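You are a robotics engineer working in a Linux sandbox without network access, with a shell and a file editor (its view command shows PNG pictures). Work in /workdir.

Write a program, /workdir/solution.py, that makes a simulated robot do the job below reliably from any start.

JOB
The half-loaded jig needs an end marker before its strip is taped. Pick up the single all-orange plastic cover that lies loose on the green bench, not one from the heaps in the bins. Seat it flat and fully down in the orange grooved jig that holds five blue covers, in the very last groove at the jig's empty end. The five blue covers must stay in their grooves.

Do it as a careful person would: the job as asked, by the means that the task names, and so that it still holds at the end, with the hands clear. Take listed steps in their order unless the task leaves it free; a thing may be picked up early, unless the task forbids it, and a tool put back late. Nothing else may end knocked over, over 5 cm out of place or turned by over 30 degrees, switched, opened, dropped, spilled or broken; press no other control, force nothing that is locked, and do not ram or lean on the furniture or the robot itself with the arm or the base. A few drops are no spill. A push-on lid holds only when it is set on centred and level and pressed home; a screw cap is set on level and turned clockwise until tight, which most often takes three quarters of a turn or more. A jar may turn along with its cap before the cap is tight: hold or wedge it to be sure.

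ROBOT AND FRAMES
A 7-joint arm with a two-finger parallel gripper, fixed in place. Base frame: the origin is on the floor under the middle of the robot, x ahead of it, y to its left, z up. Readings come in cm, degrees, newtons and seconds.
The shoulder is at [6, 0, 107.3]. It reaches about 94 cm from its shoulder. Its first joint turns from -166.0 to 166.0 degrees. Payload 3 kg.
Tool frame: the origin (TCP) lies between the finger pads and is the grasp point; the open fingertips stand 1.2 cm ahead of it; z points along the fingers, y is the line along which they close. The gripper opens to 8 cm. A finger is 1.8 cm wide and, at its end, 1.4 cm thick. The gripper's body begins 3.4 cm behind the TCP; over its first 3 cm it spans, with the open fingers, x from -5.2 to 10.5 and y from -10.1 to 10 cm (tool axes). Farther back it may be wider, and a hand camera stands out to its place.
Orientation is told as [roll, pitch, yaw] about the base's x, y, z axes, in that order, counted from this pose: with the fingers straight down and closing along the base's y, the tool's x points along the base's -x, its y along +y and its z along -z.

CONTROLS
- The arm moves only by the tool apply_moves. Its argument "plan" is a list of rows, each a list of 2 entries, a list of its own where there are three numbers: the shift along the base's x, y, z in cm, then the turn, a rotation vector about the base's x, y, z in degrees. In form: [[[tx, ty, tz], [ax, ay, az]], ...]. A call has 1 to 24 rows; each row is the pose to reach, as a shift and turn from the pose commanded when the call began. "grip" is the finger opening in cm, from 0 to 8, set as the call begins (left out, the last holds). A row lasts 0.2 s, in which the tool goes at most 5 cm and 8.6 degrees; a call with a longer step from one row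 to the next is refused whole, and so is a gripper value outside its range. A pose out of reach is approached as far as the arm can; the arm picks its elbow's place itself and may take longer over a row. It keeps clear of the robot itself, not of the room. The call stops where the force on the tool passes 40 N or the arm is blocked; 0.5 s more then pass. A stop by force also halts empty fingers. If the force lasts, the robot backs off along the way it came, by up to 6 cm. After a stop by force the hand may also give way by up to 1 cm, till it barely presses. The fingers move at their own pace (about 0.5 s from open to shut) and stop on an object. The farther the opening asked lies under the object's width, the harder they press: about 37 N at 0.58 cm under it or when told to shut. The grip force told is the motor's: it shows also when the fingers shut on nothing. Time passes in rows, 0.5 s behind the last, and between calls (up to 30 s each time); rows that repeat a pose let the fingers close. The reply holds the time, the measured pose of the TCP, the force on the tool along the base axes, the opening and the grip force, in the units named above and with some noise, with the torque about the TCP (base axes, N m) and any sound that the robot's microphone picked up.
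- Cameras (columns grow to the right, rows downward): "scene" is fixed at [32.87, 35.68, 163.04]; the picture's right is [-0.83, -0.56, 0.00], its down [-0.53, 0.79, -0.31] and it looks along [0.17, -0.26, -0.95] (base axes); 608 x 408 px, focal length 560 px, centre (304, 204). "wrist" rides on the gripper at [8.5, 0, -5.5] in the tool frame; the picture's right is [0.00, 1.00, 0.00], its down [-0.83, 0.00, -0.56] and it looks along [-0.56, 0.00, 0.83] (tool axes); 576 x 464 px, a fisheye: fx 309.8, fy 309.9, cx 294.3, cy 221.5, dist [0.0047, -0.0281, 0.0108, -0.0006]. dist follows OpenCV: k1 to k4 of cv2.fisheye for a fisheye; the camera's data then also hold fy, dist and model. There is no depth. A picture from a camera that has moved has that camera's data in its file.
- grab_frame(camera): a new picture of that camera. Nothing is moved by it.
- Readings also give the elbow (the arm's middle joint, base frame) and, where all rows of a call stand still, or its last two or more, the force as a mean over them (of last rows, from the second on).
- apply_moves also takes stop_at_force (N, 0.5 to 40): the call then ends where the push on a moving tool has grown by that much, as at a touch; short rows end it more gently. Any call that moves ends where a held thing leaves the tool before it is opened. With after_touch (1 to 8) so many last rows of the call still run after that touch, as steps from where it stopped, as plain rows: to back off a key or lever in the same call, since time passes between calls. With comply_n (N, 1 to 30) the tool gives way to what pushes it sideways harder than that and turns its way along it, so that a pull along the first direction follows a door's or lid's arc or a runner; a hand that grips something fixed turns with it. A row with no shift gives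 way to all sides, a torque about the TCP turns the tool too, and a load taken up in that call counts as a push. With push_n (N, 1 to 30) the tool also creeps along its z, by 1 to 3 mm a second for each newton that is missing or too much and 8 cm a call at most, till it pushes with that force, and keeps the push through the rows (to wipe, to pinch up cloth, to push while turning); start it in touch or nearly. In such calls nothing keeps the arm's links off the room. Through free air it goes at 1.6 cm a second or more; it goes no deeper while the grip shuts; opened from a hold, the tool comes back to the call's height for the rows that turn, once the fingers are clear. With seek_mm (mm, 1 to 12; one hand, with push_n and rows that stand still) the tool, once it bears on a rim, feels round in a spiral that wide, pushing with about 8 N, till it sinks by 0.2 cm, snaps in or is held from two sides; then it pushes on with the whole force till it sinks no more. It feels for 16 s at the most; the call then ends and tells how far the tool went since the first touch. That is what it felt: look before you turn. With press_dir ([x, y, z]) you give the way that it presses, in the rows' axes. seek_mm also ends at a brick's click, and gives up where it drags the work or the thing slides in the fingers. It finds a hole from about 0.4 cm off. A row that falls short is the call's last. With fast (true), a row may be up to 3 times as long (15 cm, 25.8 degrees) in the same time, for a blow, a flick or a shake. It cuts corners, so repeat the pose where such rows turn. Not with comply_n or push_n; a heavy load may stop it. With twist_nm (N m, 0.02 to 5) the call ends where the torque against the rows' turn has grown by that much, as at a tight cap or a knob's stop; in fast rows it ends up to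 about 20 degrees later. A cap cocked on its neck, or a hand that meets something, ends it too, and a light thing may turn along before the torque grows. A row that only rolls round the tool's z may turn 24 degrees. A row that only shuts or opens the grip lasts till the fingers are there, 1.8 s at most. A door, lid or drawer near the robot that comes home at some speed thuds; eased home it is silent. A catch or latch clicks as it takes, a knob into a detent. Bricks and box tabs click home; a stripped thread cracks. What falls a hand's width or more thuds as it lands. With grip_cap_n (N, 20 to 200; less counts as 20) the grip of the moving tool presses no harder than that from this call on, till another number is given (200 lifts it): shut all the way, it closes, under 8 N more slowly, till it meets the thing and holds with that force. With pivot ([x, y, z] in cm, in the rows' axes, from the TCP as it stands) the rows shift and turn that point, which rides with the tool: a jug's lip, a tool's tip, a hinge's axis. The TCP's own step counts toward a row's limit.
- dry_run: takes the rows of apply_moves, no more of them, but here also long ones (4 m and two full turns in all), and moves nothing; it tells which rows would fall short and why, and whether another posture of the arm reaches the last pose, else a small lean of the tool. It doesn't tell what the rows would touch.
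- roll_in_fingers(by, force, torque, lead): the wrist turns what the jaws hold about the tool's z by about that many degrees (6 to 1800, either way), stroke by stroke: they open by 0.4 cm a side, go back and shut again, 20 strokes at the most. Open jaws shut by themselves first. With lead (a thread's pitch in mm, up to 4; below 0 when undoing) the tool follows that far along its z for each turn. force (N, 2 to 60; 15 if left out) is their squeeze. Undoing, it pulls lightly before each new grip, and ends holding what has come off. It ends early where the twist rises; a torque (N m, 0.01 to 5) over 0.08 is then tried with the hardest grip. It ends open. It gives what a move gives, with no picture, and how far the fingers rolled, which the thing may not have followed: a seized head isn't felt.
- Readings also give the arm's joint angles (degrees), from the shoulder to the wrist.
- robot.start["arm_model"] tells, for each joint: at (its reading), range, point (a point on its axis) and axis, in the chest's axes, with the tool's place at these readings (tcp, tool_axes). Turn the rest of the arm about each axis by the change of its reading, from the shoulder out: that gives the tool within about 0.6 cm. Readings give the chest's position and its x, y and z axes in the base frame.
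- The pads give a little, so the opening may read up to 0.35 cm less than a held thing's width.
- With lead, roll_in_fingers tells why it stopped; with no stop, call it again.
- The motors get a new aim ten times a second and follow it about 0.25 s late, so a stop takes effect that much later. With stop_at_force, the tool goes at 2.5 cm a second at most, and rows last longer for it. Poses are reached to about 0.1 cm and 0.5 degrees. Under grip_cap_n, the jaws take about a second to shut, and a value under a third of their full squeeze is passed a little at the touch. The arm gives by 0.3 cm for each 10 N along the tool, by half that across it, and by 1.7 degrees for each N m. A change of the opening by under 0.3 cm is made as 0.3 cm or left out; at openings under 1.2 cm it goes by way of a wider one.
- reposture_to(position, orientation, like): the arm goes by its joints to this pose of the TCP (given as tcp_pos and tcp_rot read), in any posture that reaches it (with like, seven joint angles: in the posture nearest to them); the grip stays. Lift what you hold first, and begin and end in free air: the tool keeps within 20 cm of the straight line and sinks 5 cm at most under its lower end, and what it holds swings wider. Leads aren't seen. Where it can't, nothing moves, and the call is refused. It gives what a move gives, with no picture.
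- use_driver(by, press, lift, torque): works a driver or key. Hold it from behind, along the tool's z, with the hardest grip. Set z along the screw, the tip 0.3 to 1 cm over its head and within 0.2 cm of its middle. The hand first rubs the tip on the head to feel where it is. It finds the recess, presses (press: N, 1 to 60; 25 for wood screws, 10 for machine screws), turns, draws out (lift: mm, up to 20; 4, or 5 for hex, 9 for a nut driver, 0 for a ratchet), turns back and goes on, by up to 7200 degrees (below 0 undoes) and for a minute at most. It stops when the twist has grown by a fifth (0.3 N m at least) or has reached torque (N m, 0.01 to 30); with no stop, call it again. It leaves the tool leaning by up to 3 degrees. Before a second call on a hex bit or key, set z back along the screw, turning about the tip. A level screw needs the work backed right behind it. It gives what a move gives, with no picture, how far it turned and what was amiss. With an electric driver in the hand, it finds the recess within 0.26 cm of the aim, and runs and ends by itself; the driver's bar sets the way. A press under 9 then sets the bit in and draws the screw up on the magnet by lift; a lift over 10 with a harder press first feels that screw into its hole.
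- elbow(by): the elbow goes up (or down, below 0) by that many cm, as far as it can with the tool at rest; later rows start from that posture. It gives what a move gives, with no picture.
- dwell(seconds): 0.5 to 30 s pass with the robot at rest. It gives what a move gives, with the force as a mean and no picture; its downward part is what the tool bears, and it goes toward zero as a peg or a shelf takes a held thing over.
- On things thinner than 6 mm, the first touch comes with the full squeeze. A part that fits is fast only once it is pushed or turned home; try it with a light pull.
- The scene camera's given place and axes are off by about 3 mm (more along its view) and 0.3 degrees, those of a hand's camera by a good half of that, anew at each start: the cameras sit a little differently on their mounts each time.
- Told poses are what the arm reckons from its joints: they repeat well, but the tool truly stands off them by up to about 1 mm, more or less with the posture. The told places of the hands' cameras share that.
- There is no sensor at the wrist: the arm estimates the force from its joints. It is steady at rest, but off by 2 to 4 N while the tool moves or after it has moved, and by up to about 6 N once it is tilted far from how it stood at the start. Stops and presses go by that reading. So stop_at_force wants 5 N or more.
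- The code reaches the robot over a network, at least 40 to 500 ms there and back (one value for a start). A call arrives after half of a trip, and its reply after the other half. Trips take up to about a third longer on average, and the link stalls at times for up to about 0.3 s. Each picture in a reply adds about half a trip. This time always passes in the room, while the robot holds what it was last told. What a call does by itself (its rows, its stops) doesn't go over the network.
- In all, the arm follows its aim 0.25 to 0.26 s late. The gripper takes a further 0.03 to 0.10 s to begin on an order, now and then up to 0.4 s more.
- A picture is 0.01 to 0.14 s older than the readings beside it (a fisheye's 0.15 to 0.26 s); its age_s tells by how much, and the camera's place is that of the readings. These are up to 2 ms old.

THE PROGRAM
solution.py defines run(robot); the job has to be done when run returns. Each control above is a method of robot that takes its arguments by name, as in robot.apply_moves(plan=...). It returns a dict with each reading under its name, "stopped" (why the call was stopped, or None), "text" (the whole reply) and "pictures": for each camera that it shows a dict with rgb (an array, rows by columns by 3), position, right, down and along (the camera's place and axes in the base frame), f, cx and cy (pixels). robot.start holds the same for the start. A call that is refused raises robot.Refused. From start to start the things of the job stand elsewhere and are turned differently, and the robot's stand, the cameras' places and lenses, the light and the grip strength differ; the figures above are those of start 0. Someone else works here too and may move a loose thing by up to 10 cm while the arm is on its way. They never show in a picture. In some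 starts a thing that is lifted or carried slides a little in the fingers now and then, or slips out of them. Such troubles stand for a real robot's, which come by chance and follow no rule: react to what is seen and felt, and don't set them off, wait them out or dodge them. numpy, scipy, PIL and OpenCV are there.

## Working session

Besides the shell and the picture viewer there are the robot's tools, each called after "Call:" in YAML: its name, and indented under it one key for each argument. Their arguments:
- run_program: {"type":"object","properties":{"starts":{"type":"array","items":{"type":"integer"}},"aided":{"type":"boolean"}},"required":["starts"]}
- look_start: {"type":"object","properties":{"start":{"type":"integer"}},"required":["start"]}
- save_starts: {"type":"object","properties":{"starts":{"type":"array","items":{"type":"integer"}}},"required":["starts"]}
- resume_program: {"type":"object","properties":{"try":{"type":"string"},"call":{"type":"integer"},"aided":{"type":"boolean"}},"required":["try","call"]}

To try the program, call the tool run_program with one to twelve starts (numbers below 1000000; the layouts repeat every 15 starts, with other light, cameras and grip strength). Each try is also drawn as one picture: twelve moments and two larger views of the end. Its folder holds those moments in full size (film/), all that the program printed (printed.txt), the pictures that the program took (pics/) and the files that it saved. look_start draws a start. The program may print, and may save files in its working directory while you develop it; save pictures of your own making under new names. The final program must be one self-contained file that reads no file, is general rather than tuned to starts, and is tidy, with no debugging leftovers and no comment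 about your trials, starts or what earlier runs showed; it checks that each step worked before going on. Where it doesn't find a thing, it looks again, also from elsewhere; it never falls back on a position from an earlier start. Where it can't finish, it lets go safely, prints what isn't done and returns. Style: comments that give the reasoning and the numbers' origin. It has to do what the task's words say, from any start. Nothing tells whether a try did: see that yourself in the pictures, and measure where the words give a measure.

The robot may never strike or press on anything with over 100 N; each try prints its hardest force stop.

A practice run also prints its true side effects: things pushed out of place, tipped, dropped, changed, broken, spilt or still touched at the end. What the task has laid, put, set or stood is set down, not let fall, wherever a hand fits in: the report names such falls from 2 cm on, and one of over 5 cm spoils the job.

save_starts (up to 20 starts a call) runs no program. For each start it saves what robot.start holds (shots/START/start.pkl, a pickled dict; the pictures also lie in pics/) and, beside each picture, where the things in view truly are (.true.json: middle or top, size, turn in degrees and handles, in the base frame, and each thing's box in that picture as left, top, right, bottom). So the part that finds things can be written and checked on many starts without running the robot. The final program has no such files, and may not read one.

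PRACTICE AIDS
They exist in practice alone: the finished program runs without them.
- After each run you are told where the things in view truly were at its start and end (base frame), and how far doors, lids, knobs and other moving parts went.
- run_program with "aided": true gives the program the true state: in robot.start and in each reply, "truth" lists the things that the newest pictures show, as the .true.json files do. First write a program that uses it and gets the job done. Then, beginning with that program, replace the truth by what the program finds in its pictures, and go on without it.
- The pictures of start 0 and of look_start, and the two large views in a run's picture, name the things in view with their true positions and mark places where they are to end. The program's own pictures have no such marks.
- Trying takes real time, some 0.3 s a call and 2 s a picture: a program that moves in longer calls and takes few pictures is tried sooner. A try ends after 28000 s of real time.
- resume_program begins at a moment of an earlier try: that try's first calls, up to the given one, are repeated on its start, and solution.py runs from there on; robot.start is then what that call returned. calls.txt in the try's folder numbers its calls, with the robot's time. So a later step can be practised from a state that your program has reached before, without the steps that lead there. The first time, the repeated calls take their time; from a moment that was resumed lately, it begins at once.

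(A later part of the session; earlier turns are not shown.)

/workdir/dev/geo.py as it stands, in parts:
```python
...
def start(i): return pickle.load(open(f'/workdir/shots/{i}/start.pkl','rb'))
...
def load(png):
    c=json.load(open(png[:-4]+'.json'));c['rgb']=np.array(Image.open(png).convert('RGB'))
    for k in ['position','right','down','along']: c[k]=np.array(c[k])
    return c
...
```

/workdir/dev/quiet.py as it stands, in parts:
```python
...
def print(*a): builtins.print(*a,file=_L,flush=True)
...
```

```bash
cd /workdir; ls; ls src dev runs; cat src/10_head.py; cat src/20_vision.py
```

```text
dev
pics
runs
shots
solution.py
src
start0
dev:
base.py
geo.py
lib.py
m_scene_0.png
m_scene_8.png
m_wrist_0.png
m_wrist_8.png
mont.py
o.png
o1.png
quiet.py
r1.py
r2.py
r3.py
r4.py
r5.py
r6.py
shim.py
t1.py
t2.py
t3.py
t4.py

runs:
002_start0
003_start0
004_start0
004_start1
005_start0
005_start1
005_start2
005_start3
005_start4
005_start7
008_start0
008_start3

src:
10_head.py
20_vision.py
30_hand.py
"""Seat the loose orange cover in the last groove of the half-loaded jig.

The jig and the cover are found by colour and size in top views made from the
camera pictures. The cover is pinched across its width and carried low. Over the
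jig, cover and groove are measured in one and the same wrist picture, so that the
camera's mounting error cancels. Every height that matters is felt by a light touch.

Units: cm, degrees, newtons. A yaw is a turn about the base's z.
"""
from dataclasses import dataclass
from functools import cached_property

import cv2
import numpy as np
from scipy.optimize import least_squares
from scipy.spatial.transform import Rotation

# The parts and the workplace, as measured.
BENCH_Z = 76.0          # nominal; refined from the jig's apparent size and by touch
COVER_L, COVER_W, COVER_H = 6.2, 1.3, 0.5
COVER_RIM = 0.38        # flat on top and boat-shaped below: widest this far above its keel
JIG_L, JIG_W, JIG_H = 16.8, 7.2, 1.6
GROOVE_L, GROOVE_DEPTH, PITCH = 6.9, 0.3, 1.48
GROOVES = (np.arange(10) - 4.5) * PITCH   # along the jig, from the blue end to the empty one
BIN_H = 7.5

# The hand, from its data sheet.
TIP = 1.2               # the fingertips stand this far ahead of the TCP
FINGER_W, FINGER_T = 1.8, 1.4
BODY_BACK = 3.4         # the gripper's body begins this far behind the TCP
CAMERA_BACK = 8.5       # the wrist camera's distance from the fingers' axis
SHOULDER = np.array([6.0, 0.0])


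# ---------------------------------------------------------------- geometry

def heading(yaw):
    return np.array([np.cos(np.radians(yaw)), np.sin(np.radians(yaw))])


def wrap(angle, period=360.0):
    return (angle + period / 2) % period - period / 2


def lattice(x0, x1, y0, y1, step):
    """Points that fill a rectangle, its border included."""
    xs = np.linspace(x0, x1, max(2, round((x1 - x0) / step) + 1))
    ys = np.linspace(y0, y1, max(2, round((y1 - y0) / step) + 1))
    return np.stack(np.meshgrid(xs, ys), -1).reshape(-1, 2)


@dataclass
class Pose:
    """A thing's middle, the height of its outline, and where its long axis points.

    The jig's axis points to its empty end. A slope above 0 lifts the end that the
    axis points to.
    """
    x: float
    y: float
    z: float
    yaw: float
    slope: float = 0.0

    @property
    def xy(self):
        return np.array([self.x, self.y])

    def world(self, local):
        """Base-frame points for points (along, across) in the thing's own plane."""
        local = np.asarray(local, float)
        along, across = local[..., :1], local[..., 1:]
        rise = np.radians(self.slope)
        xy = self.xy + along * np.cos(rise) * heading(self.yaw) + across * heading(self.yaw + 90)
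        return np.concatenate([xy, self.z + along * np.sin(rise)], -1)

    def local(self, points):
        offset = np.asarray(points, float)[..., :2] - self.xy
        return np.stack([offset @ heading(self.yaw), offset @ heading(self.yaw + 90)], -1)


def box_distance(pose, length, width, points):
    """Distance of points from a rectangle, below 0 inside it."""
    out = np.abs(pose.local(points)) - [length / 2, width / 2]
    return np.linalg.norm(np.maximum(out, 0), axis=-1) + np.minimum(out.max(-1), 0)


def jig_outline():
    """Points and outward normals on the long sides and the four ears of the jig's top.

    The notches between the ears are left out: a cover beside one would pass for its edge.
    """
    rows = []
    for side in (-1, 1):
        rows += [(x, side * JIG_W / 2, 0, side) for x in np.linspace(-7.8, 7.8, 40)]
        for ear in (-1, 1):
            rows += [(side * JIG_L / 2, ear * y, side, 0) for y in np.linspace(2.35, 3.15, 9)]
    return np.array(rows, float)


def cover_outline():
    """Points and outward normals on the cover's rim: two straights, two half circles."""
    radius, straight = COVER_W / 2, (COVER_L - COVER_W) / 2
    rows = []
    for side in (-1, 1):
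        rows += [(x, side * radius, 0, side) for x in np.linspace(-straight, straight, 25)]
        for angle in np.linspace(-70, 70, 15):
            nx, ny = heading(angle)
            rows.append((side * (straight + radius * nx), radius * ny, side * nx, ny))
    return np.array(rows, float)


JIG_OUTLINE, COVER_OUTLINE = jig_outline(), cover_outline()


# ---------------------------------------------------------------- pictures

def white_balance(picture):
    """Channel gains that make the picture's dull parts (floor, arm, fingers) grey."""
    rgb = cv2.blur(np.asarray(picture["rgb"], np.float32)[..., :3], (5, 5)).reshape(-1, 3)
    high, low = rgb.max(1), rgb.min(1)
    dull = rgb[(high - low < 0.35 * high) & (high > 50) & (high < 235)]
    if len(dull) < 2000:
        return np.ones(3, np.float32)
    return np.median(dull.mean(1, keepdims=True) / dull, axis=0)


class View:
    """One picture: its camera model and its colour classes."""

    def __init__(self, picture, gains):
        self.cam = picture
        self.position = np.array(picture["position"], float)
        self.axes = np.array([picture["right"], picture["down"], picture["along"]], float)
        self.rgb = np.asarray(picture["rgb"], np.float32)[..., :3] * gains
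        self.r, self.g, self.b = cv2.split(cv2.GaussianBlur(self.rgb, (0, 0), 0.7))

    def project(self, points):
        x, y, z = np.moveaxis((np.asarray(points, float) - self.position) @ self.axes.T, -1, 0)
        radius = np.hypot(x, y) + 1e-9
        if self.cam.get("model") == "fisheye":
            angle = np.arctan2(radius, z)
            bend = sum(k * angle ** (2 * i + 2) for i, k in enumerate(self.cam["dist"]))
            scale = np.where(angle < 1.4, angle * (1 + bend), 9.0) / radius
        else:
            scale = 1 / np.maximum(z, 1e-3)
        return np.stack([self.cam["cx"] + self.cam["f"] * scale * x,
                         self.cam["cy"] + self.cam.get("fy", self.cam["f"]) * scale * y], -1)

    def sample(self, image, points):
        """An image's values at a 2-D array of base-frame points; 0 outside the picture."""
        pixels = self.project(points).astype(np.float32)
        return cv2.remap(image.astype(np.float32), pixels[..., 0], pixels[..., 1], cv2.INTER_LINEAR)

    # The classes are ratios between channels, so that exposure matters little. Orange is
    # kept wide, since it turns pale yellow where it is overexposed.
    @cached_property
    def orange(self):
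        r, g, b = self.r, self.g, self.b
        return (r - b > 0.13 * r + 10) & (r - g > 0.15 * (r - b)) & (g - b > -0.1 * r)

    @cached_property
    def blue(self):
        return (self.b - self.r > 0.2 * self.b + 10) & (self.b - self.g > 0.08 * (self.b - self.r))

    @cached_property
    def green(self):
        return (self.g - self.r > 0.15 * self.g + 3) & (self.g > self.b)

    @cached_property
    def linear(self):
        """The colours in linear light (display gamma 2.2), where white sheen just adds."""
        return (self.rgb / 255) ** 2.2

    @cached_property
    def warmth(self):
        """High on lit orange; low on the jig's shaded walls, the bench and its glare."""
        r, _, b = cv2.split(self.linear)
        return r - b

    @cached_property
    def hue(self):
        """0 for red, 1 for yellow."""
        r, g, b = cv2.split(cv2.GaussianBlur(self.linear, (0, 0), 1.0))
        return (g - b) / np.maximum(r - b, 1e-4)


class TopView:
    """A square, level patch of the world as a View shows it."""

    def __init__(self, view, centre, z, half, cell):
        self.view, self.cell, self.z = view, cell, z
        self.corner = np.asarray(centre, float)[:2] - half
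        ticks = np.arange(0, 2 * half + cell / 2, cell)
        self.xy = self.corner + np.stack(np.meshgrid(ticks, ticks), -1)
        points = np.dstack([self.xy, np.full(self.xy.shape[:2], z)])
        self.pixels = view.project(points).astype(np.float32)

    def warp(self, image):
        return cv2.remap(image.astype(np.float32), self.pixels, None, cv2.INTER_LINEAR)

    def mask(self, image):
        return self.warp(image) > 0.5

    def at(self, image, points):
        """Values of a top-view image at base-frame points."""
        index = np.rint((points[..., :2] - self.corner) / self.cell).astype(int)
        index = np.clip(index, 0, len(image) - 1)
        return image[index[..., 1], index[..., 0]]

    def disc(self, radius):
        size = 2 * round(radius / self.cell) + 1
        return cv2.getStructuringElement(cv2.MORPH_ELLIPSE, (size, size))

    def grown(self, mask, radius):
        return cv2.dilate(mask.astype(np.uint8), self.disc(radius)) > 0

    def closed(self, mask, radius):
        return cv2.morphologyEx(mask.astype(np.uint8), cv2.MORPH_CLOSE, self.disc(radius)) > 0

    def blobs(self, mask, least, most):
        """The connected parts of a mask with an area (cm2) between these limits."""
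        count, labels, stats, _ = cv2.connectedComponentsWithStats(mask.astype(np.uint8))
        areas = stats[:, cv2.CC_STAT_AREA] * self.cell ** 2
        return [labels == i for i in range(1, count) if least <= areas[i] <= most]


def find_edges(view, image, outline, pose, reach):
    """Where `image` falls off along each normal of an outline, within `reach` of it.

    Gives the indices of the outline points that have such an edge, and its offsets.
    """
    spacing = 0.02
    steps = np.arange(-reach - 0.2, reach + 0.21, spacing)
    rays = pose.world(outline[:, None, :2] + steps[:, None] * outline[:, None, 2:])
    pixels = view.project(rays)
    in_picture = ((pixels > 1) & (pixels < np.array(image.shape[::-1]) - 2)).all((1, 2))
    level = cv2.GaussianBlur(view.sample(image, rays), (0, 0), 2.0, sigmaY=1e-3)
    fall = -np.gradient(level, axis=1)
    margin = round(0.2 / spacing)
    peak = fall[:, margin:-margin].argmax(1) + margin
    rows = np.arange(len(outline))
    inner, outer = level[rows, peak - margin], level[rows, peak + margin]
    # Contrast is judged ray by ray, as the hand's shadow takes up to 9/10 of the light.
    clear = (inner > 0.03 * np.percentile(inner, 80) + 1e-4) & (outer < 0.6 * inner)
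    use = np.flatnonzero(in_picture & clear & (peak > margin) & (peak < len(steps) - margin - 1))
    return use, steps[peak[use]]


def fit_outline(view, image, outline, guess, freedom, reaches):
    """Lay an outline on the edges of `image`. Gives the pose and which points met an edge.

    `freedom` is the prior spread of x, y, z, yaw and slope; `reaches` are the search
    distances of the rounds. A sixth unknown is how many pixels blur has moved all edges out.
    """
    first = np.array([guess.x, guess.y, guess.z, guess.yaw, guess.slope])
    pose, change = guess, np.zeros(6)
    met = np.zeros(len(outline), bool)
    for reach in reaches:
        use, offsets = find_edges(view, image, outline, pose, reach)
        met[:] = False
        if len(use) < 12:
            break
        points, normals = outline[use, :2], outline[use, 2:]
        edges = view.project(pose.world(points + offsets[:, None] * normals))
        here = view.project(pose.world(points))
        tangent = view.project(pose.world(points + normals[:, ::-1] * [0.01, -0.01])) - here
        outward = tangent[:, ::-1] * [1, -1] / np.linalg.norm(tangent, axis=1, keepdims=True)
        outward *= np.sign(((view.project(pose.world(points + 0.01 * normals)) - here) * outward).sum(1))[:, None]

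        def misses(change):
            model = view.project(Pose(*(first + change[:5] * freedom)).world(points))
            return ((model - edges) * outward).sum(1) + 0.3 * change[5]

        def residuals(change):
            miss = misses(change)   # Cauchy-damped from a pixel on, so that strays count little
            return np.concatenate([np.sign(miss) * np.sqrt(np.log1p(miss ** 2)), change])

        change = least_squares(residuals, change, max_nfev=30).x
        pose = Pose(*(first + change[:5] * freedom))
        met[use] = np.abs(misses(change)) < 1.5
    return pose, met


def find_jig(view, centre, bench, half=45.0):
    """The jig with blue covers in one half and bare grooves in the other, or None."""
    top = TopView(view, centre, bench + JIG_H, half, 0.2)
    orange, blue = top.mask(view.orange), top.mask(view.blue)
    blue = top.closed(blue, 0.5)   # bridges the ribs and the glints on the film
    solid = top.closed(orange | blue, 0.3)
    blue_part, bare_part = lattice(-7.0, -0.5, -2.5, 2.5, 0.7), lattice(0.6, 7.2, -3.0, 3.0, 0.7)
    around = JIG_OUTLINE[::3, :2] + 1.6 * JIG_OUTLINE[::3, 2:]
    best, best_score = None, 0.72
    for blob in top.blobs(blue, 22, 60):   # five covers side by side fill 7.2 x 6.2 cm
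        for yaw in np.arange(0, 360, 3.0):
            middle = top.xy[blob].mean(0) - GROOVES[2] * heading(yaw)
            pose = Pose(*middle, top.z, yaw)
            score = (top.at(blue, pose.world(blue_part)).mean()
                     * top.at(orange, pose.world(bare_part)).mean()
                     * (1 - 0.7 * top.at(solid, pose.world(around)).mean()))
            if score > best_score:
                best, best_score = pose, score
    return best and refine_jig(view, best, (1.0, 0.6, 0.3))


def refine_jig(view, guess, reaches, height_freedom=0.2):
    """The jig fitted to the edges of its top face, or None if it is not at the guess."""
    jig, met = fit_outline(view, view.warmth, JIG_OUTLINE, guess,
                           (1, 1, height_freedom, 5, 1e-3), reaches)
    nx, ny = JIG_OUTLINE[met, 2:].T
    # Both long sides and the empty end must be seen, for they fix the last groove.
    if min((ny > 0).sum(), (ny < 0).sum()) < 8 or (nx > 0).sum() < 6:
        return None
    return jig


def groove(jig, index=-1):
    """The pose of a cover that lies fully down in that groove."""
    x, y, z = jig.world([GROOVES[index], 0.0])
    return Pose(x, y, z - GROOVE_DEPTH + COVER_RIM, jig.yaw - 90)


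def jig_shadow(top, jig):
    """The part of a top view that the jig hides or fills, its side walls included."""
    eye = top.view.position
    corners = jig.world(np.array([[-1, -1], [-1, 1], [1, 1], [1, -1]]) * [JIG_L / 2 + 0.12, JIG_W / 2 + 0.12])
    corners = np.vstack([corners, corners - [0, 0, JIG_H]])
    seen = eye + (corners - eye) * ((top.z - eye[2]) / (corners[:, 2:] - eye[2]))
    hull = cv2.convexHull(np.rint((seen[:, :2] - top.corner) / top.cell).astype(np.int32))
    return cv2.fillConvexPoly(np.zeros(top.xy.shape[:2], np.uint8), hull, 1) > 0


def find_cover_on_bench(view, centre, bench, half=45.0):
    """A lone orange bar of the cover's size with bench around it, or None.

    The covers in the bins fail this: they have no green around them.
    """
    top = TopView(view, centre, bench + COVER_RIM, half, 0.15)
    orange, blue, green = top.mask(view.orange), top.mask(view.blue), top.mask(view.green)
    red_level, green_level = top.warp(view.r), top.warp(view.g)
    best, best_misfit = None, 1.0
    for blob in top.blobs(top.closed(orange, 0.15), 4.0, 13.0):   # its outline holds 7.7 cm2
        points = top.xy[blob]
        spread, axes = np.linalg.eigh(np.cov(points.T))
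        width, length = np.sqrt(spread * 12) * [1.02, 1.04]   # a bar's sides, for rounded ends
        ring = top.grown(blob, 2.5) & ~top.grown(blob, 0.5)
        # Glare may whiten much of the bench round it, hence only a fifth need be green.
        if green[ring].mean() < 0.2:
            continue
        # A jig's side wall is an orange bar too, but darker than the bench.
        if np.median(red_level[blob]) < np.median(green_level[ring & green]):
            continue
        clutter = (orange | blue)[ring].mean()
        misfit = np.linalg.norm([(length - COVER_L) / 1.1, (width - COVER_W) / 0.65, clutter / 0.5])
        if misfit < best_misfit:
            yaw = np.degrees(np.arctan2(axes[1, 1], axes[0, 1]))
            best, best_misfit = Pose(*points.mean(0), top.z, yaw), misfit
    return best


def find_bins(view, centre, bench):
    """Convex outlines of the large blue things, taken at the height of a bin's rim."""
    top = TopView(view, centre, bench + BIN_H, 45.0, 0.3)
    # The bins' blue has less green in it than the covers' film.
    deep = view.blue & (view.g - view.r < 0.55 * (view.b - view.r))
    hulls = [cv2.convexHull(top.xy[blob].astype(np.float32)) for blob in top.blobs(top.mask(deep), 25, np.inf)]
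    return [hull for hull in hulls if cv2.contourArea(hull) > 90]


def coverness(view, jig):
    """1 where a picture has the cover's colour, 0 on the jig's top and off orange.

    The cover's plastic is redder: its hue is about 0.72 of the jig's in the same light.
    """
    orange = cv2.GaussianBlur(view.orange.astype(np.float32), (0, 0), 0.8)
    if jig is None:
        return orange
    bare = jig.world(lattice(0.6, 7.2, -3.3, 3.3, 0.3))[None]
    seen = view.sample(view.orange, bare) > 0.99
    if seen.sum() < 30:
        return orange
    jig_hue = np.percentile(view.sample(view.hue, bare)[seen], 60)
    return orange * np.clip((0.93 - view.hue / jig_hue) / 0.2, 0, 1)


def fit_cover(view, image, guess, freedom, reaches, outline=COVER_OUTLINE):
    """The cover fitted to its rim, or None if too little of the rim is where it should be."""
    cover, met = fit_outline(view, image, outline, guess, freedom, reaches)
    inside = view.sample(image, cover.world(lattice(-2.4, 2.4, -0.3, 0.3, 0.2))[None])
    return cover if met.mean() > 0.55 and inside.mean() > 0.5 else None
```

```bash
cd /workdir; cat src/30_hand.py; cat dev/shim.py; cat dev/lib.py; cat dev/geo.py; cat dev/t3.py; sed -n '/^def run/,$p' solution.py
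```

```text
# ---------------------------------------------------------------- the arm

class Hand:
    """Moves in absolute poses, light touches, the grip and the cameras."""

    def __init__(self, robot):
        self.robot = robot
        self.state = robot.start
        self.roll_range = robot.start["arm_model"]["range"][6]
        self.gains = {name: white_balance(picture) for name, picture in robot.start["pictures"].items()}
        # Rows count from the commanded pose, so that is kept here, with the yaw unwrapped.
        self.position = np.array(self.state["tcp_pos"], float)
        self.angles = np.array(self.state["tcp_rot"], float)

    @property
    def yaw(self):
        return self.angles[2]

    @property
    def measured(self):
        return np.array(self.state["tcp_pos"], float)

    @property
    def opening(self):
        return self.state["width"]

    def look(self, camera="wrist"):
        picture = self.robot.grab_frame(camera=camera)["pictures"][camera]
        return View(picture, self.gains[camera])

    def reachable_yaw(self, xy, yaw):
        """This yaw give or take full turns, as the last joint can hold it at xy; or None.

        With the fingers down, that joint reads the arm's bearing less the yaw.
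        """
        def bearing(point):
            return np.degrees(np.arctan2(*(point[:2] - SHOULDER)[::-1]))

        joint = self.state["joint angles"][6] + wrap(bearing(xy) - bearing(self.position))
        nearest = self.yaw + wrap(yaw - self.yaw)
        for option in (nearest, nearest - 360, nearest + 360):
            if self.roll_range[0] + 20 < joint - (option - self.yaw) < self.roll_range[1] - 20:
                return option
        return None

    def move(self, position, yaw=None, pitch=0.0, step=4.0, **options):
        """Go there on a straight line, `step` cm to a row. False if the call was stopped."""
        start = np.concatenate([self.position, self.angles])
        goal = np.concatenate([position, [0.0, pitch, self.yaw if yaw is None else yaw]])
        span = goal - start
        # The limits are 5 cm and 8.6 degrees to a row, and 24 rows to a call.
        count = int(np.ceil(max(np.linalg.norm(span[:3]) / step, np.linalg.norm(span[3:]) / 7.5, 1)))
        poses = [start + span * (i + 1) / count for i in range(count)]
        poses.append(goal)   # a row at rest, so that a picture taken next is sharp and current
        for first in range(0, len(poses), 22):
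            chunk = poses[first:first + 22]
            back = Rotation.from_euler("xyz", self.angles, degrees=True).inv()
            plan = [[(pose[:3] - self.position).tolist(),
                     (Rotation.from_euler("xyz", pose[3:], degrees=True) * back).as_rotvec(degrees=True).tolist()]
                    for pose in chunk]
            self.state = self.robot.apply_moves(plan=plan, **options)
            if self.state["stopped"]:
                self.adopt_stop(span[:3])
                return False
            self.position, self.angles = chunk[-1][:3], chunk[-1][3:]
        return True

    def adopt_stop(self, way):
        """After a stop the commanded pose is the measured one, or its foot on the rows' line."""
        if "row's line" in self.state["stopped"] and way.any():
            self.position = self.position + way * ((self.measured - self.position) @ way) / (way @ way)
        else:
            self.position = self.measured
        turn = np.array(self.state["tcp_rot"], float)
        self.angles = self.angles + wrap(turn - self.angles)

    def to_height(self, z, **options):
        return self.move(np.append(self.position[:2], z), pitch=self.angles[1], **options)

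    def feel_down(self, lowest):
        """Sink at 3 mm/s until something is touched. Gives the TCP's height there, or None."""
        # 6 N lies just above the 2 to 4 N by which the force reading errs in motion.
        if self.to_height(lowest, step=0.06, stop_at_force=6.0):
            return None
        return self.measured[2]

    def grip(self, opening):
        """Set the fingers and give them the 0.5 s stroke and up to 0.5 s of delay."""
        self.state = self.robot.apply_moves(plan=[[[0, 0, 0], [0, 0, 0]]] * 4, grip=opening)
        if self.state["stopped"]:
            self.adopt_stop(np.zeros(3))



# ---- dev shim
import builtins, pickle
_L=open('log.txt','w')
def log(*a): builtins.print(*a,file=_L,flush=True)
class Spy:
    def __init__(s,r): s.r=r;s.start=r.start;s.Refused=r.Refused;s.n=0;s.truth={};s.note(r.start)
    def note(s,r):
        for t in r.get('truth',[]) or []:
            if t['name']!='plastic cover': s.truth[t['name'].split()[0]+(t['name'][-1] if 'jig number' in t['name'] else '')]=t
        s.fresh=any(t['name'].startswith('filmless') for t in r.get('truth',[]) or [])
    def tr(s):
        c=s.truth.get('filmless');g=s.truth.get('tenth')
        if not c or not g: return ''
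        G=Pose(*g['top'],g['yaw']);l=G.local(c['centre'])
        return 'T%s %s y%d t%d z%s rel(%.1f,%.1f)'%('' if s.fresh else '(old)',c['centre'],c['yaw'],c['tilt'],c['foot_top_z'],*l)
    def __getattr__(s,n):
        f=getattr(s.r,n)
        def call(**k):
            r=f(**k);s.n+=1
            if n=='grab_frame':
                s.note(r);pickle.dump(r,open('f%03d.pkl'%s.n,'wb'));log('  [%d] look'%s.n,k['camera'],s.tr())
            elif 'tcp_pos' in r:
                log('  [%d] t=%.0f'%(s.n,r['clock']),r['tcp_pos'],r['tcp_rot'],'F',r['contact_force'],'w',r['width'],r['gripper_force'],{a:b for a,b in k.items() if a!='plan'},(r['stopped'] or '')[:60],[l for l in r['text'].split('\n') if 'sound' in l or 'heard' in l])
            return r
        return call
import glob
exec(''.join(open(f).read() for f in sorted(glob.glob('/workdir/src/*.py'))))
import geo,pickle,json,time
def overlay(v,poses,scale=1,crop=None):
    im=v.rgb.astype(np.uint8).copy()
    if scale!=1: im=cv2.resize(im,None,fx=scale,fy=scale,interpolation=cv2.INTER_CUBIC)
    for p,o in poses:
        if p is None: continue
        for u in (v.project(p.world(o[:,:2]))+.5)*scale-.5:
            cv2.circle(im,(int(round(u[0])),int(round(u[1]))),1 if scale>1 else 0,(255,255,0),-1)
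    if crop is not None:
        x,y,w,h=[int(k*scale) for k in crop]
        im=np.pad(im,((h,h),(w,w),(0,0)))[y+h-h//2:y+h-h//2+h,x+w-w//2:x+w-w//2+w]
    return im
def classes(v):
    im=np.zeros(v.rgb.shape,np.uint8)+60
    im[v.green]=(0,150,0);im[v.orange]=(255,140,0);im[v.blue]=(0,100,255);return im
def SV(i,cam):
    p=geo.start(i)['pictures'][cam]; return View(p,white_balance(p))
import pickle,json,numpy as np,cv2,glob,os
from PIL import Image
def project(c,P):
    d=np.asarray(P,float)-np.array(c['position'])
    x=d@np.array(c['right']);y=d@np.array(c['down']);z=d@np.array(c['along'])
    if c.get('model')=='fisheye':
        r=np.hypot(x,y)+1e-12;t=np.arctan2(r,z);k=c['dist']
        td=t*(1+k[0]*t**2+k[1]*t**4+k[2]*t**6+k[3]*t**8)
        return np.stack([c['cx']+c['f']*td*x/r,c['cy']+c['fy']*td*y/r],-1)
    return np.stack([c['cx']+c['f']*x/z,c['cy']+c['f']*y/z],-1)
def rect(c,ctr,yaw,z,w,h,s):
    u=(np.arange(int(w*s))+.5)/s-w/2;v=h/2-(np.arange(int(h*s))+.5)/s
    U,V=np.meshgrid(u,v);a=np.radians(yaw)
    P=np.stack([ctr[0]+U*np.cos(a)-V*np.sin(a),ctr[1]+U*np.sin(a)+V*np.cos(a),U*0+z],-1)
    m=project(c,P).astype(np.float32)
    return cv2.remap(c['rgb'],m[...,0],m[...,1],cv2.INTER_CUBIC)
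def start(i): return pickle.load(open(f'/workdir/shots/{i}/start.pkl','rb'))
def truth(i):
    T={}
    for cam in ['scene','wrist']:
        for t in json.load(open(f'/workdir/shots/{i}/pics/000_{cam}.true.json'))['things']:
            if t['name']!='plastic cover': T[t['name']]=t
    return T
def load(png):
    c=json.load(open(png[:-4]+'.json'));c['rgb']=np.array(Image.open(png).convert('RGB'))
    for k in ['position','right','down','along']: c[k]=np.array(c[k])
    return c
def grid(ims,n,path):
    ims=list(ims)
    while len(ims)%n: ims.append(ims[0]*0)
    Image.fromarray(np.vstack([np.hstack(ims[j:j+n]) for j in range(0,len(ims),n)])).save(path)
from lib import *
HELD=COVER_OUTLINE[(COVER_OUTLINE[:,0]<-1.0)|(COVER_OUTLINE[:,2]>0.75)]
ims=[]
for s in [0,2,3,4,7]:
  d=f'../runs/005_start{s}'
  gains=white_balance(geo.start(s)['pictures']['wrist'])
  for n in ['a1','a2','c','d','e','f','g','h','i']:
    r=pickle.load(open(f'{d}/{n}.pkl','rb'));v=View(r['pictures']['wrist'],gains)
    T={t['name']:t for t in r['truth']};c=T['filmless cover'];g=T['tenth groove of jig 2']
    tyaw=np.degrees(np.arctan2(v.axes[2][1],v.axes[2][0]))
    gy=10.6 if s in(0,4) else 55.5
    j0=Pose(*(np.array(g['top'][:2])-GROOVES[-1]*heading(gy+90)),77.6,gy+90)
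    t0=time.time()
    j=refine_jig(v,j0,(0.6,0.3,0.2)) if n>='d' else None
    zc=np.mean(c['foot_top_z'])-.25+COVER_RIM+{0:-.03,2:-.06,3:-.02,4:-.2,7:.2}[s]
    img=coverness(v,j)
    held=n in 'cdef'
    k=fit_cover(v,img,Pose(*c['centre'][:2],zc,tyaw),(1,.5,.03,.1,8) if held else (1,1,.03,5,1e-3),(0.6,0.3,0.2),HELD if held else COVER_OUTLINE)
    G=Pose(*g['top'],gy);C=Pose(*c['centre'],tyaw)
    print(s,n.ljust(2),'jig',None if j is None else '%5.2f %5.2f z %5.2f yaw %4.1f'%(*G.local(groove(j).xy),j.z-77.6,j.yaw-90-gy),'cov',None if k is None else '%5.2f %5.2f z %5.2f yaw %4.1f sl %4.1f'%(*C.local(k.xy),k.z-zc,wrap(k.yaw-tyaw),k.slope), '' if j is None or k is None else 'rel %5.2f %5.2f'%tuple(groove(j).local(k.xy)),'%.2f'%(time.time()-t0))
    if n in 'cdeh' and s in(0,7):
        v.rgb=np.dstack([img*200]*3)*.5+v.rgb*.5
        ims.append(overlay(v,[(j,JIG_OUTLINE),(k,HELD if held else COVER_OUTLINE)],2,(285,285,170,210)))
geo.grid(ims,4,'o.png')
def run(robot):
    R=Spy(robot);H=Hand(R)
    def cov():
        H.look();c=R.truth['filmless'];return c
    def pick(ztop):
        for _ in range(3):
            c=cov();p=np.array(c['centre']);yaw=wrap(c['yaw']-gy,180)+gy
            H.move([p[0],p[1],ztop+1.2+3],yaw,grip=2.3)
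            H.move([p[0],p[1],ztop+1.2+.5],yaw,stop_at_force=12)
            if np.linalg.norm(np.array(cov()['centre'])-p)<.5:break
            H.to_height(85)
        H.feel_down(77.0);H.grip(0);cov();H.to_height(81.2,step=1);return cov()
    g=R.truth['tenth'];gy=g['yaw']+.5;G=Pose(*g['top'],gy)
    c=R.truth['filmless'];H.move([*c['centre'][:2],90],wrap(c['yaw']-gy,180)+gy)
    pick(76)
    for off,dy in [((0,.2),0),((0,-.3),0),((0,.4),0),((.5,0),0),((-.7,0),0),((0,0),5),((0,-.5),0),((0,-1.48),0),((0,0),0)]:
        log('== offset',off,dy)
        g=R.truth['tenth'];G=Pose(*g['top'],g['yaw']+.3)
        c=cov()
        if H.opening<.8: log('LOST');break
        held=Pose(*H.measured,H.yaw).local(c['centre'])
        p=G.world(np.array(off)-held)
        H.move([p[0],p[1],81.2],G.yaw+dy,step=1.5);H.to_height(79.4);H.feel_down(78.5);cov();H.grip(2.3);H.to_height(80.5);c=cov();log('PLACED',R.tr())
        H.grip(0);H.move([*c['centre'][:2],79.6]);z=H.feel_down(78.5);H.to_height(80.5);cov();log('PRESSED',z,R.tr())
        pick(77.7);log('REPICKED',H.opening,R.tr())
```

View /workdir/start0/pics/000_scene.png

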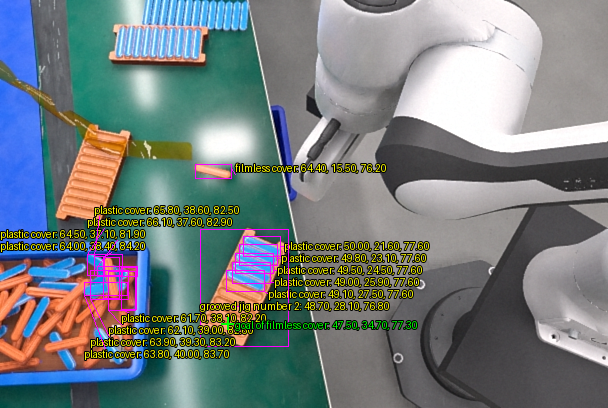

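```bash
cd /workdir; ls runs/008_start0 runs/003_start0 | head -120; head -40 runs/008_start0/log.txt | cut -c1-220; cat dev/t1.py; python -c "
import pickle;s=pickle.load(open('shots/0/start.pkl','rb'));print(s.keys());print(s['arm_model'])"; cat shots/0/pics/000_scene.true.json | python -c "
import json,sys
for t in json.load(sys.stdin)['things']:
    if t['name']!='plastic cover': print(t)"
```

```text
runs/003_start0:
calls.txt
film
film.png
pics
printed.txt
solution.py
t0.pkl
t1.pkl
t2.pkl
t3.pkl
t4.pkl
t5.pkl
t6.pkl
t7.pkl
t8.pkl

runs/008_start0:
calls.txt
f002.pkl
f005.pkl
f008.pkl
f010.pkl
f011.pkl
f015.pkl
f018.pkl
f023.pkl
f024.pkl
f027.pkl
f030.pkl
f032.pkl
f033.pkl
f037.pkl
f040.pkl
f045.pkl
f046.pkl
f049.pkl
f052.pkl
f054.pkl
f055.pkl
f059.pkl
f062.pkl
f067.pkl
f068.pkl
f071.pkl
f074.pkl
f076.pkl
f077.pkl
f081.pkl
f084.pkl
f089.pkl
f090.pkl
f093.pkl
f096.pkl
f098.pkl
f099.pkl
f103.pkl
f106.pkl
f111.pkl
f112.pkl
f115.pkl
f118.pkl
f120.pkl
f121.pkl
f125.pkl
f128.pkl
f133.pkl
f134.pkl
f137.pkl
f140.pkl
f142.pkl
f143.pkl
f147.pkl
f150.pkl
f155.pkl
f156.pkl
f159.pkl
f162.pkl
f164.pkl
f165.pkl
f169.pkl
f172.pkl
f177.pkl
f178.pkl
f181.pkl
f184.pkl
f186.pkl
f187.pkl
film
film.png
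log.txt
pics
printed.txt
solution.py
  [1] t=2 [64.37, 15.47, 90.0] [0.1, 0.1, 19.0] F [0.3, 1.1, -1.9] w 8.0 0.1 {}  []
  [2] look wrist T [64.4, 15.5, 76.2] y19 t0 z[76.0, 76.5] rel(13.3,-21.8)
  [3] t=4 [64.4, 15.49, 80.21] [0.1, -0.1, 19.0] F [0.5, -0.4, -1.4] w 2.26 0.0 {'grip': 2.3}  []
  [4] t=6 [64.37, 15.5, 77.72] [0.1, -0.1, 19.0] F [0.0, 0.7, 0.2] w 2.26 0.0 {'stop_at_force': 12}  []
  [5] look wrist T [64.4, 15.5, 76.2] y19 t0 z[76.0, 76.5] rel(13.3,-21.8)
  [6] t=9 [64.4, 15.51, 77.22] [0.1, -0.1, 19.0] F [-0.8, 0.4, 1.1] w 2.26 0.1 {'stop_at_force': 6.0} stopped in row 13: the force on the tool changed by as much  []
  [7] t=10 [64.4, 15.51, 77.22] [0.1, -0.1, 19.0] F [-0.6, 0.4, 0.9] w 1.17 37.3 {'grip': 0}  []
  [8] look wrist T [64.4, 15.5, 76.3] y19 t8 z[76.0, 76.7] rel(13.3,-21.8)
  [9] t=12 [64.38, 15.54, 81.24] [0.1, -0.1, 19.0] F [-1.3, 0.4, -0.2] w 1.17 36.8 {}  []
  [10] look wrist T [64.4, 15.5, 80.3] y19 t8 z[80.0, 80.7] rel(13.3,-21.8)
== offset (0, 0.2) 0
  [11] look wrist T [64.4, 15.5, 80.3] y19 t8 z[80.0, 80.7] rel(13.3,-21.8)
  [12] t=17 [47.46, 34.96, 81.21] [-0.1, 0.2, 10.3] F [-0.9, -0.2, -1.3] w 1.13 36.4 {}  []
  [13] t=18 [47.45, 34.92, 79.41] [0.0, 0.0, 10.3] F [-0.7, 0.3, 0.1] w 1.13 37.1 {}  []
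  [14] t=22 [47.43, 34.95, 78.82] [0.0, 0.0, 10.3] F [0.0, 1.2, -0.2] w 1.13 36.8 {'stop_at_force': 6.0} stopped in row 15: the force on the tool changed by as much  []
  [15] look wrist T [47.5, 34.9, 77.9] y10 t20 z[77.4, 78.3] rel(0.0,0.2)
  [16] t=23 [47.43, 34.95, 78.82] [0.0, 0.0, 10.3] F [-0.1, 0.5, 0.1] w 2.34 0.0 {'grip': 2.3}  []
  [17] t=24 [47.45, 34.96, 80.53] [0.0, 0.0, 10.3] F [-0.6, 0.7, -0.8] w 2.34 0.0 {}  []
  [18] look wrist T [47.5, 34.7, 77.6] y11 t0 z[77.3, 77.8] rel(0.0,0.0)
PLACED T [47.5, 34.7, 77.6] y11 t0 z[77.3, 77.8] rel(0.0,0.0)
  [19] t=26 [47.46, 34.96, 80.53] [0.0, 0.0, 10.3] F [-0.4, 0.6, -0.4] w 0.0 26.4 {'grip': 0}  []
  [20] t=27 [47.5, 34.72, 79.57] [0.0, 0.0, 10.3] F [0.1, -0.4, -0.6] w 0.0 26.1 {}  []
  [21] t=30 [47.55, 34.71, 79.07] [0.0, 0.0, 10.3] F [-1.5, 1.3, -0.8] w 0.0 26.2 {'stop_at_force': 6.0} stopped in row 14: the force on the tool changed by as much  []
  [22] t=31 [47.51, 34.73, 80.48] [0.0, 0.0, 10.3] F [-0.9, 1.5, -1.0] w 0.0 26.1 {}  []
  [23] look wrist T [47.5, 34.7, 77.6] y11 t0 z[77.3, 77.8] rel(0.0,0.0)
PRESSED 79.07 T [47.5, 34.7, 77.6] y11 t0 z[77.3, 77.8] rel(0.0,0.0)
  [24] look wrist T [47.5, 34.7, 77.6] y11 t0 z[77.3, 77.8] rel(0.0,0.0)
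  [25] t=33 [47.5, 34.74, 81.86] [0.0, 0.0, 10.8] F [0.6, 0.3, -1.2] w 2.3 0.0 {'grip': 2.3}  []
  [26] t=34 [47.51, 34.73, 79.37] [0.0, 0.0, 10.8] F [-0.1, -0.1, -0.3] w 2.3 0.1 {'stop_at_force': 12}  []
  [27] look wrist T [47.5, 34.7, 77.6] y11 t0 z[77.3, 77.8] rel(0.0,0.0)
  [28] t=38 [47.51, 34.76, 78.83] [-0.1, 0.0, 10.8] F [-1.2, -1.0, 0.4] w 2.3 0.1 {'stop_at_force': 6.0} stopped in row 14: the force on the tool changed by as much  []
  [29] t=40 [47.5, 34.76, 78.84] [-0.1, 0.0, 10.8] F [-0.5, -0.6, 0.0] w 1.17 36.7 {'grip': 0}  []
  [30] look wrist T [47.5, 34.7, 77.6] y11 t2 z[77.3, 77.9] rel(0.0,0.0)
  [31] t=41 [47.48, 34.72, 81.16] [-0.1, 0.0, 10.8] F [-0.7, 0.4, -0.6] w 1.17 37.2 {}  []
  [32] look wrist T [47.5, 34.7, 79.9] y11 t2 z[79.7, 80.2] rel(0.0,0.0)
REPICKED 1.17 T [47.5, 34.7, 79.9] y11 t2 z[79.7, 80.2] rel(0.0,0.0)
== offset (0, -0.3) 0
  [33] look wrist T [47.5, 34.7, 79.9] y11 t2 z[79.7, 80.2] rel(0.0,0.0)
  [34] t=43 [47.55, 34.47, 81.16] [-0.1, 0.0, 11.3] F [-0.6, 0.7, -0.1] w 1.17 37.0 {}  []
  [35] t=44 [47.53, 34.44, 79.41] [-0.1, 0.0, 11.3] F [-0.4, 1.2, -0.9] w 1.17 37.2 {}  []
from lib import *
import os
for i in range(20,60):
    s=geo.start(i);T=geo.truth(i);T={**geo.truth(i%15),**T};g=T['tenth groove of jig 2'];c=T['filmless cover']
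    out=f'{i:3d} '
    sv=SV(i,'scene'); ctr=sv.position+sv.axes[2]*(76-sv.position[2])/sv.axes[2][2]
    for cam in ['scene','wrist']:
        t0=time.time()
        v=SV(i,cam)
        j=find_jig(v,ctr,76.0);k=find_cover_on_bench(v,ctr,76.0)
        out+=cam+' jig '+('None'.ljust(22) if j is None else '%5.2f %5.2f %5.2f %4.1f'%(*(groove(j).xy-g['top'][:2]),j.z-77.6,wrap(groove(j).yaw-g['yaw'])))
        out+=' cov '+('None'.ljust(16) if k is None else '%5.2f %5.2f %4.1f'%(*(k.xy-c['centre'][:2]),wrap(k.yaw-c['yaw'],180)))+' %.1fs | '%(time.time()-t0)
    print(out,len(find_bins(sv,ctr,76.)))
dict_keys(['stopped', 'text', 'clock', 'tcp_pos', 'tcp_rot', 'contact_force', 'moment', 'width', 'gripper_force', 'joint angles', 'elbow', 'chest position', 'chest axes', 'pictures', 'arm_model'])
{'at': [12.76, -24.66, 1.3, 151.08, 0.68, 53.57, 13.5], 'range': [[-164.0, 164.0], [-99.0, 99.0], [-164.0, 164.0], [6.0, 174.0], [-164.0, 164.0], [-33.0, 179.0], [-209.0, 119.0]], 'point': [[6.0, 0.0, 0.0], [6.0, 0.0, 0.0], [-6.86, -2.91, 28.72], [0.41, -1.07, 32.16], [35.19, 7.4, 15.99], [35.19, 7.4, 15.99], [43.74, 9.46, 5.29]], 'axis': [[0.0, 0.0, 1.0], [-0.2209, 0.9753, 0.0], [-0.4069, -0.0922, 0.9088], [-0.241, 0.9705, -0.0095], [0.7822, 0.1884, -0.5939], [-0.2341, 0.9722, 0.0001], [0.0, 0.0001, -1.0]], 'slides': [False, False, False, False, False, False, False], 'tcp': [43.74, 9.47, -4.71], 'tool_axes': [[-1.0, -0.0007, 0.0], [-0.0007, 1.0, 0.0001], [0.0, 0.0001, -1.0]]}
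{'name': 'filmless cover', 'centre': [64.4, 15.5, 76.2], 'size': [6.2, 1.3, 0.5], 'yaw': 19.0, 'tilt': 0, 'foot_top_z': [76.0, 76.5], 'box': [195, 164, 231, 178]}
{'name': 'tenth groove of jig 2', 'top': [47.5, 34.7, 77.3], 'size': [6.9, 1.5], 'yaw': 10.0}
{'name': 'grooved jig number 2', 'centre': [48.7, 28.1, 76.8], 'size': [7.2, 16.8, 1.6], 'yaw': 10.0, 'tilt': 0, 'foot_top_z': [76.0, 77.6], 'box': [200, 229, 288, 346]}
```

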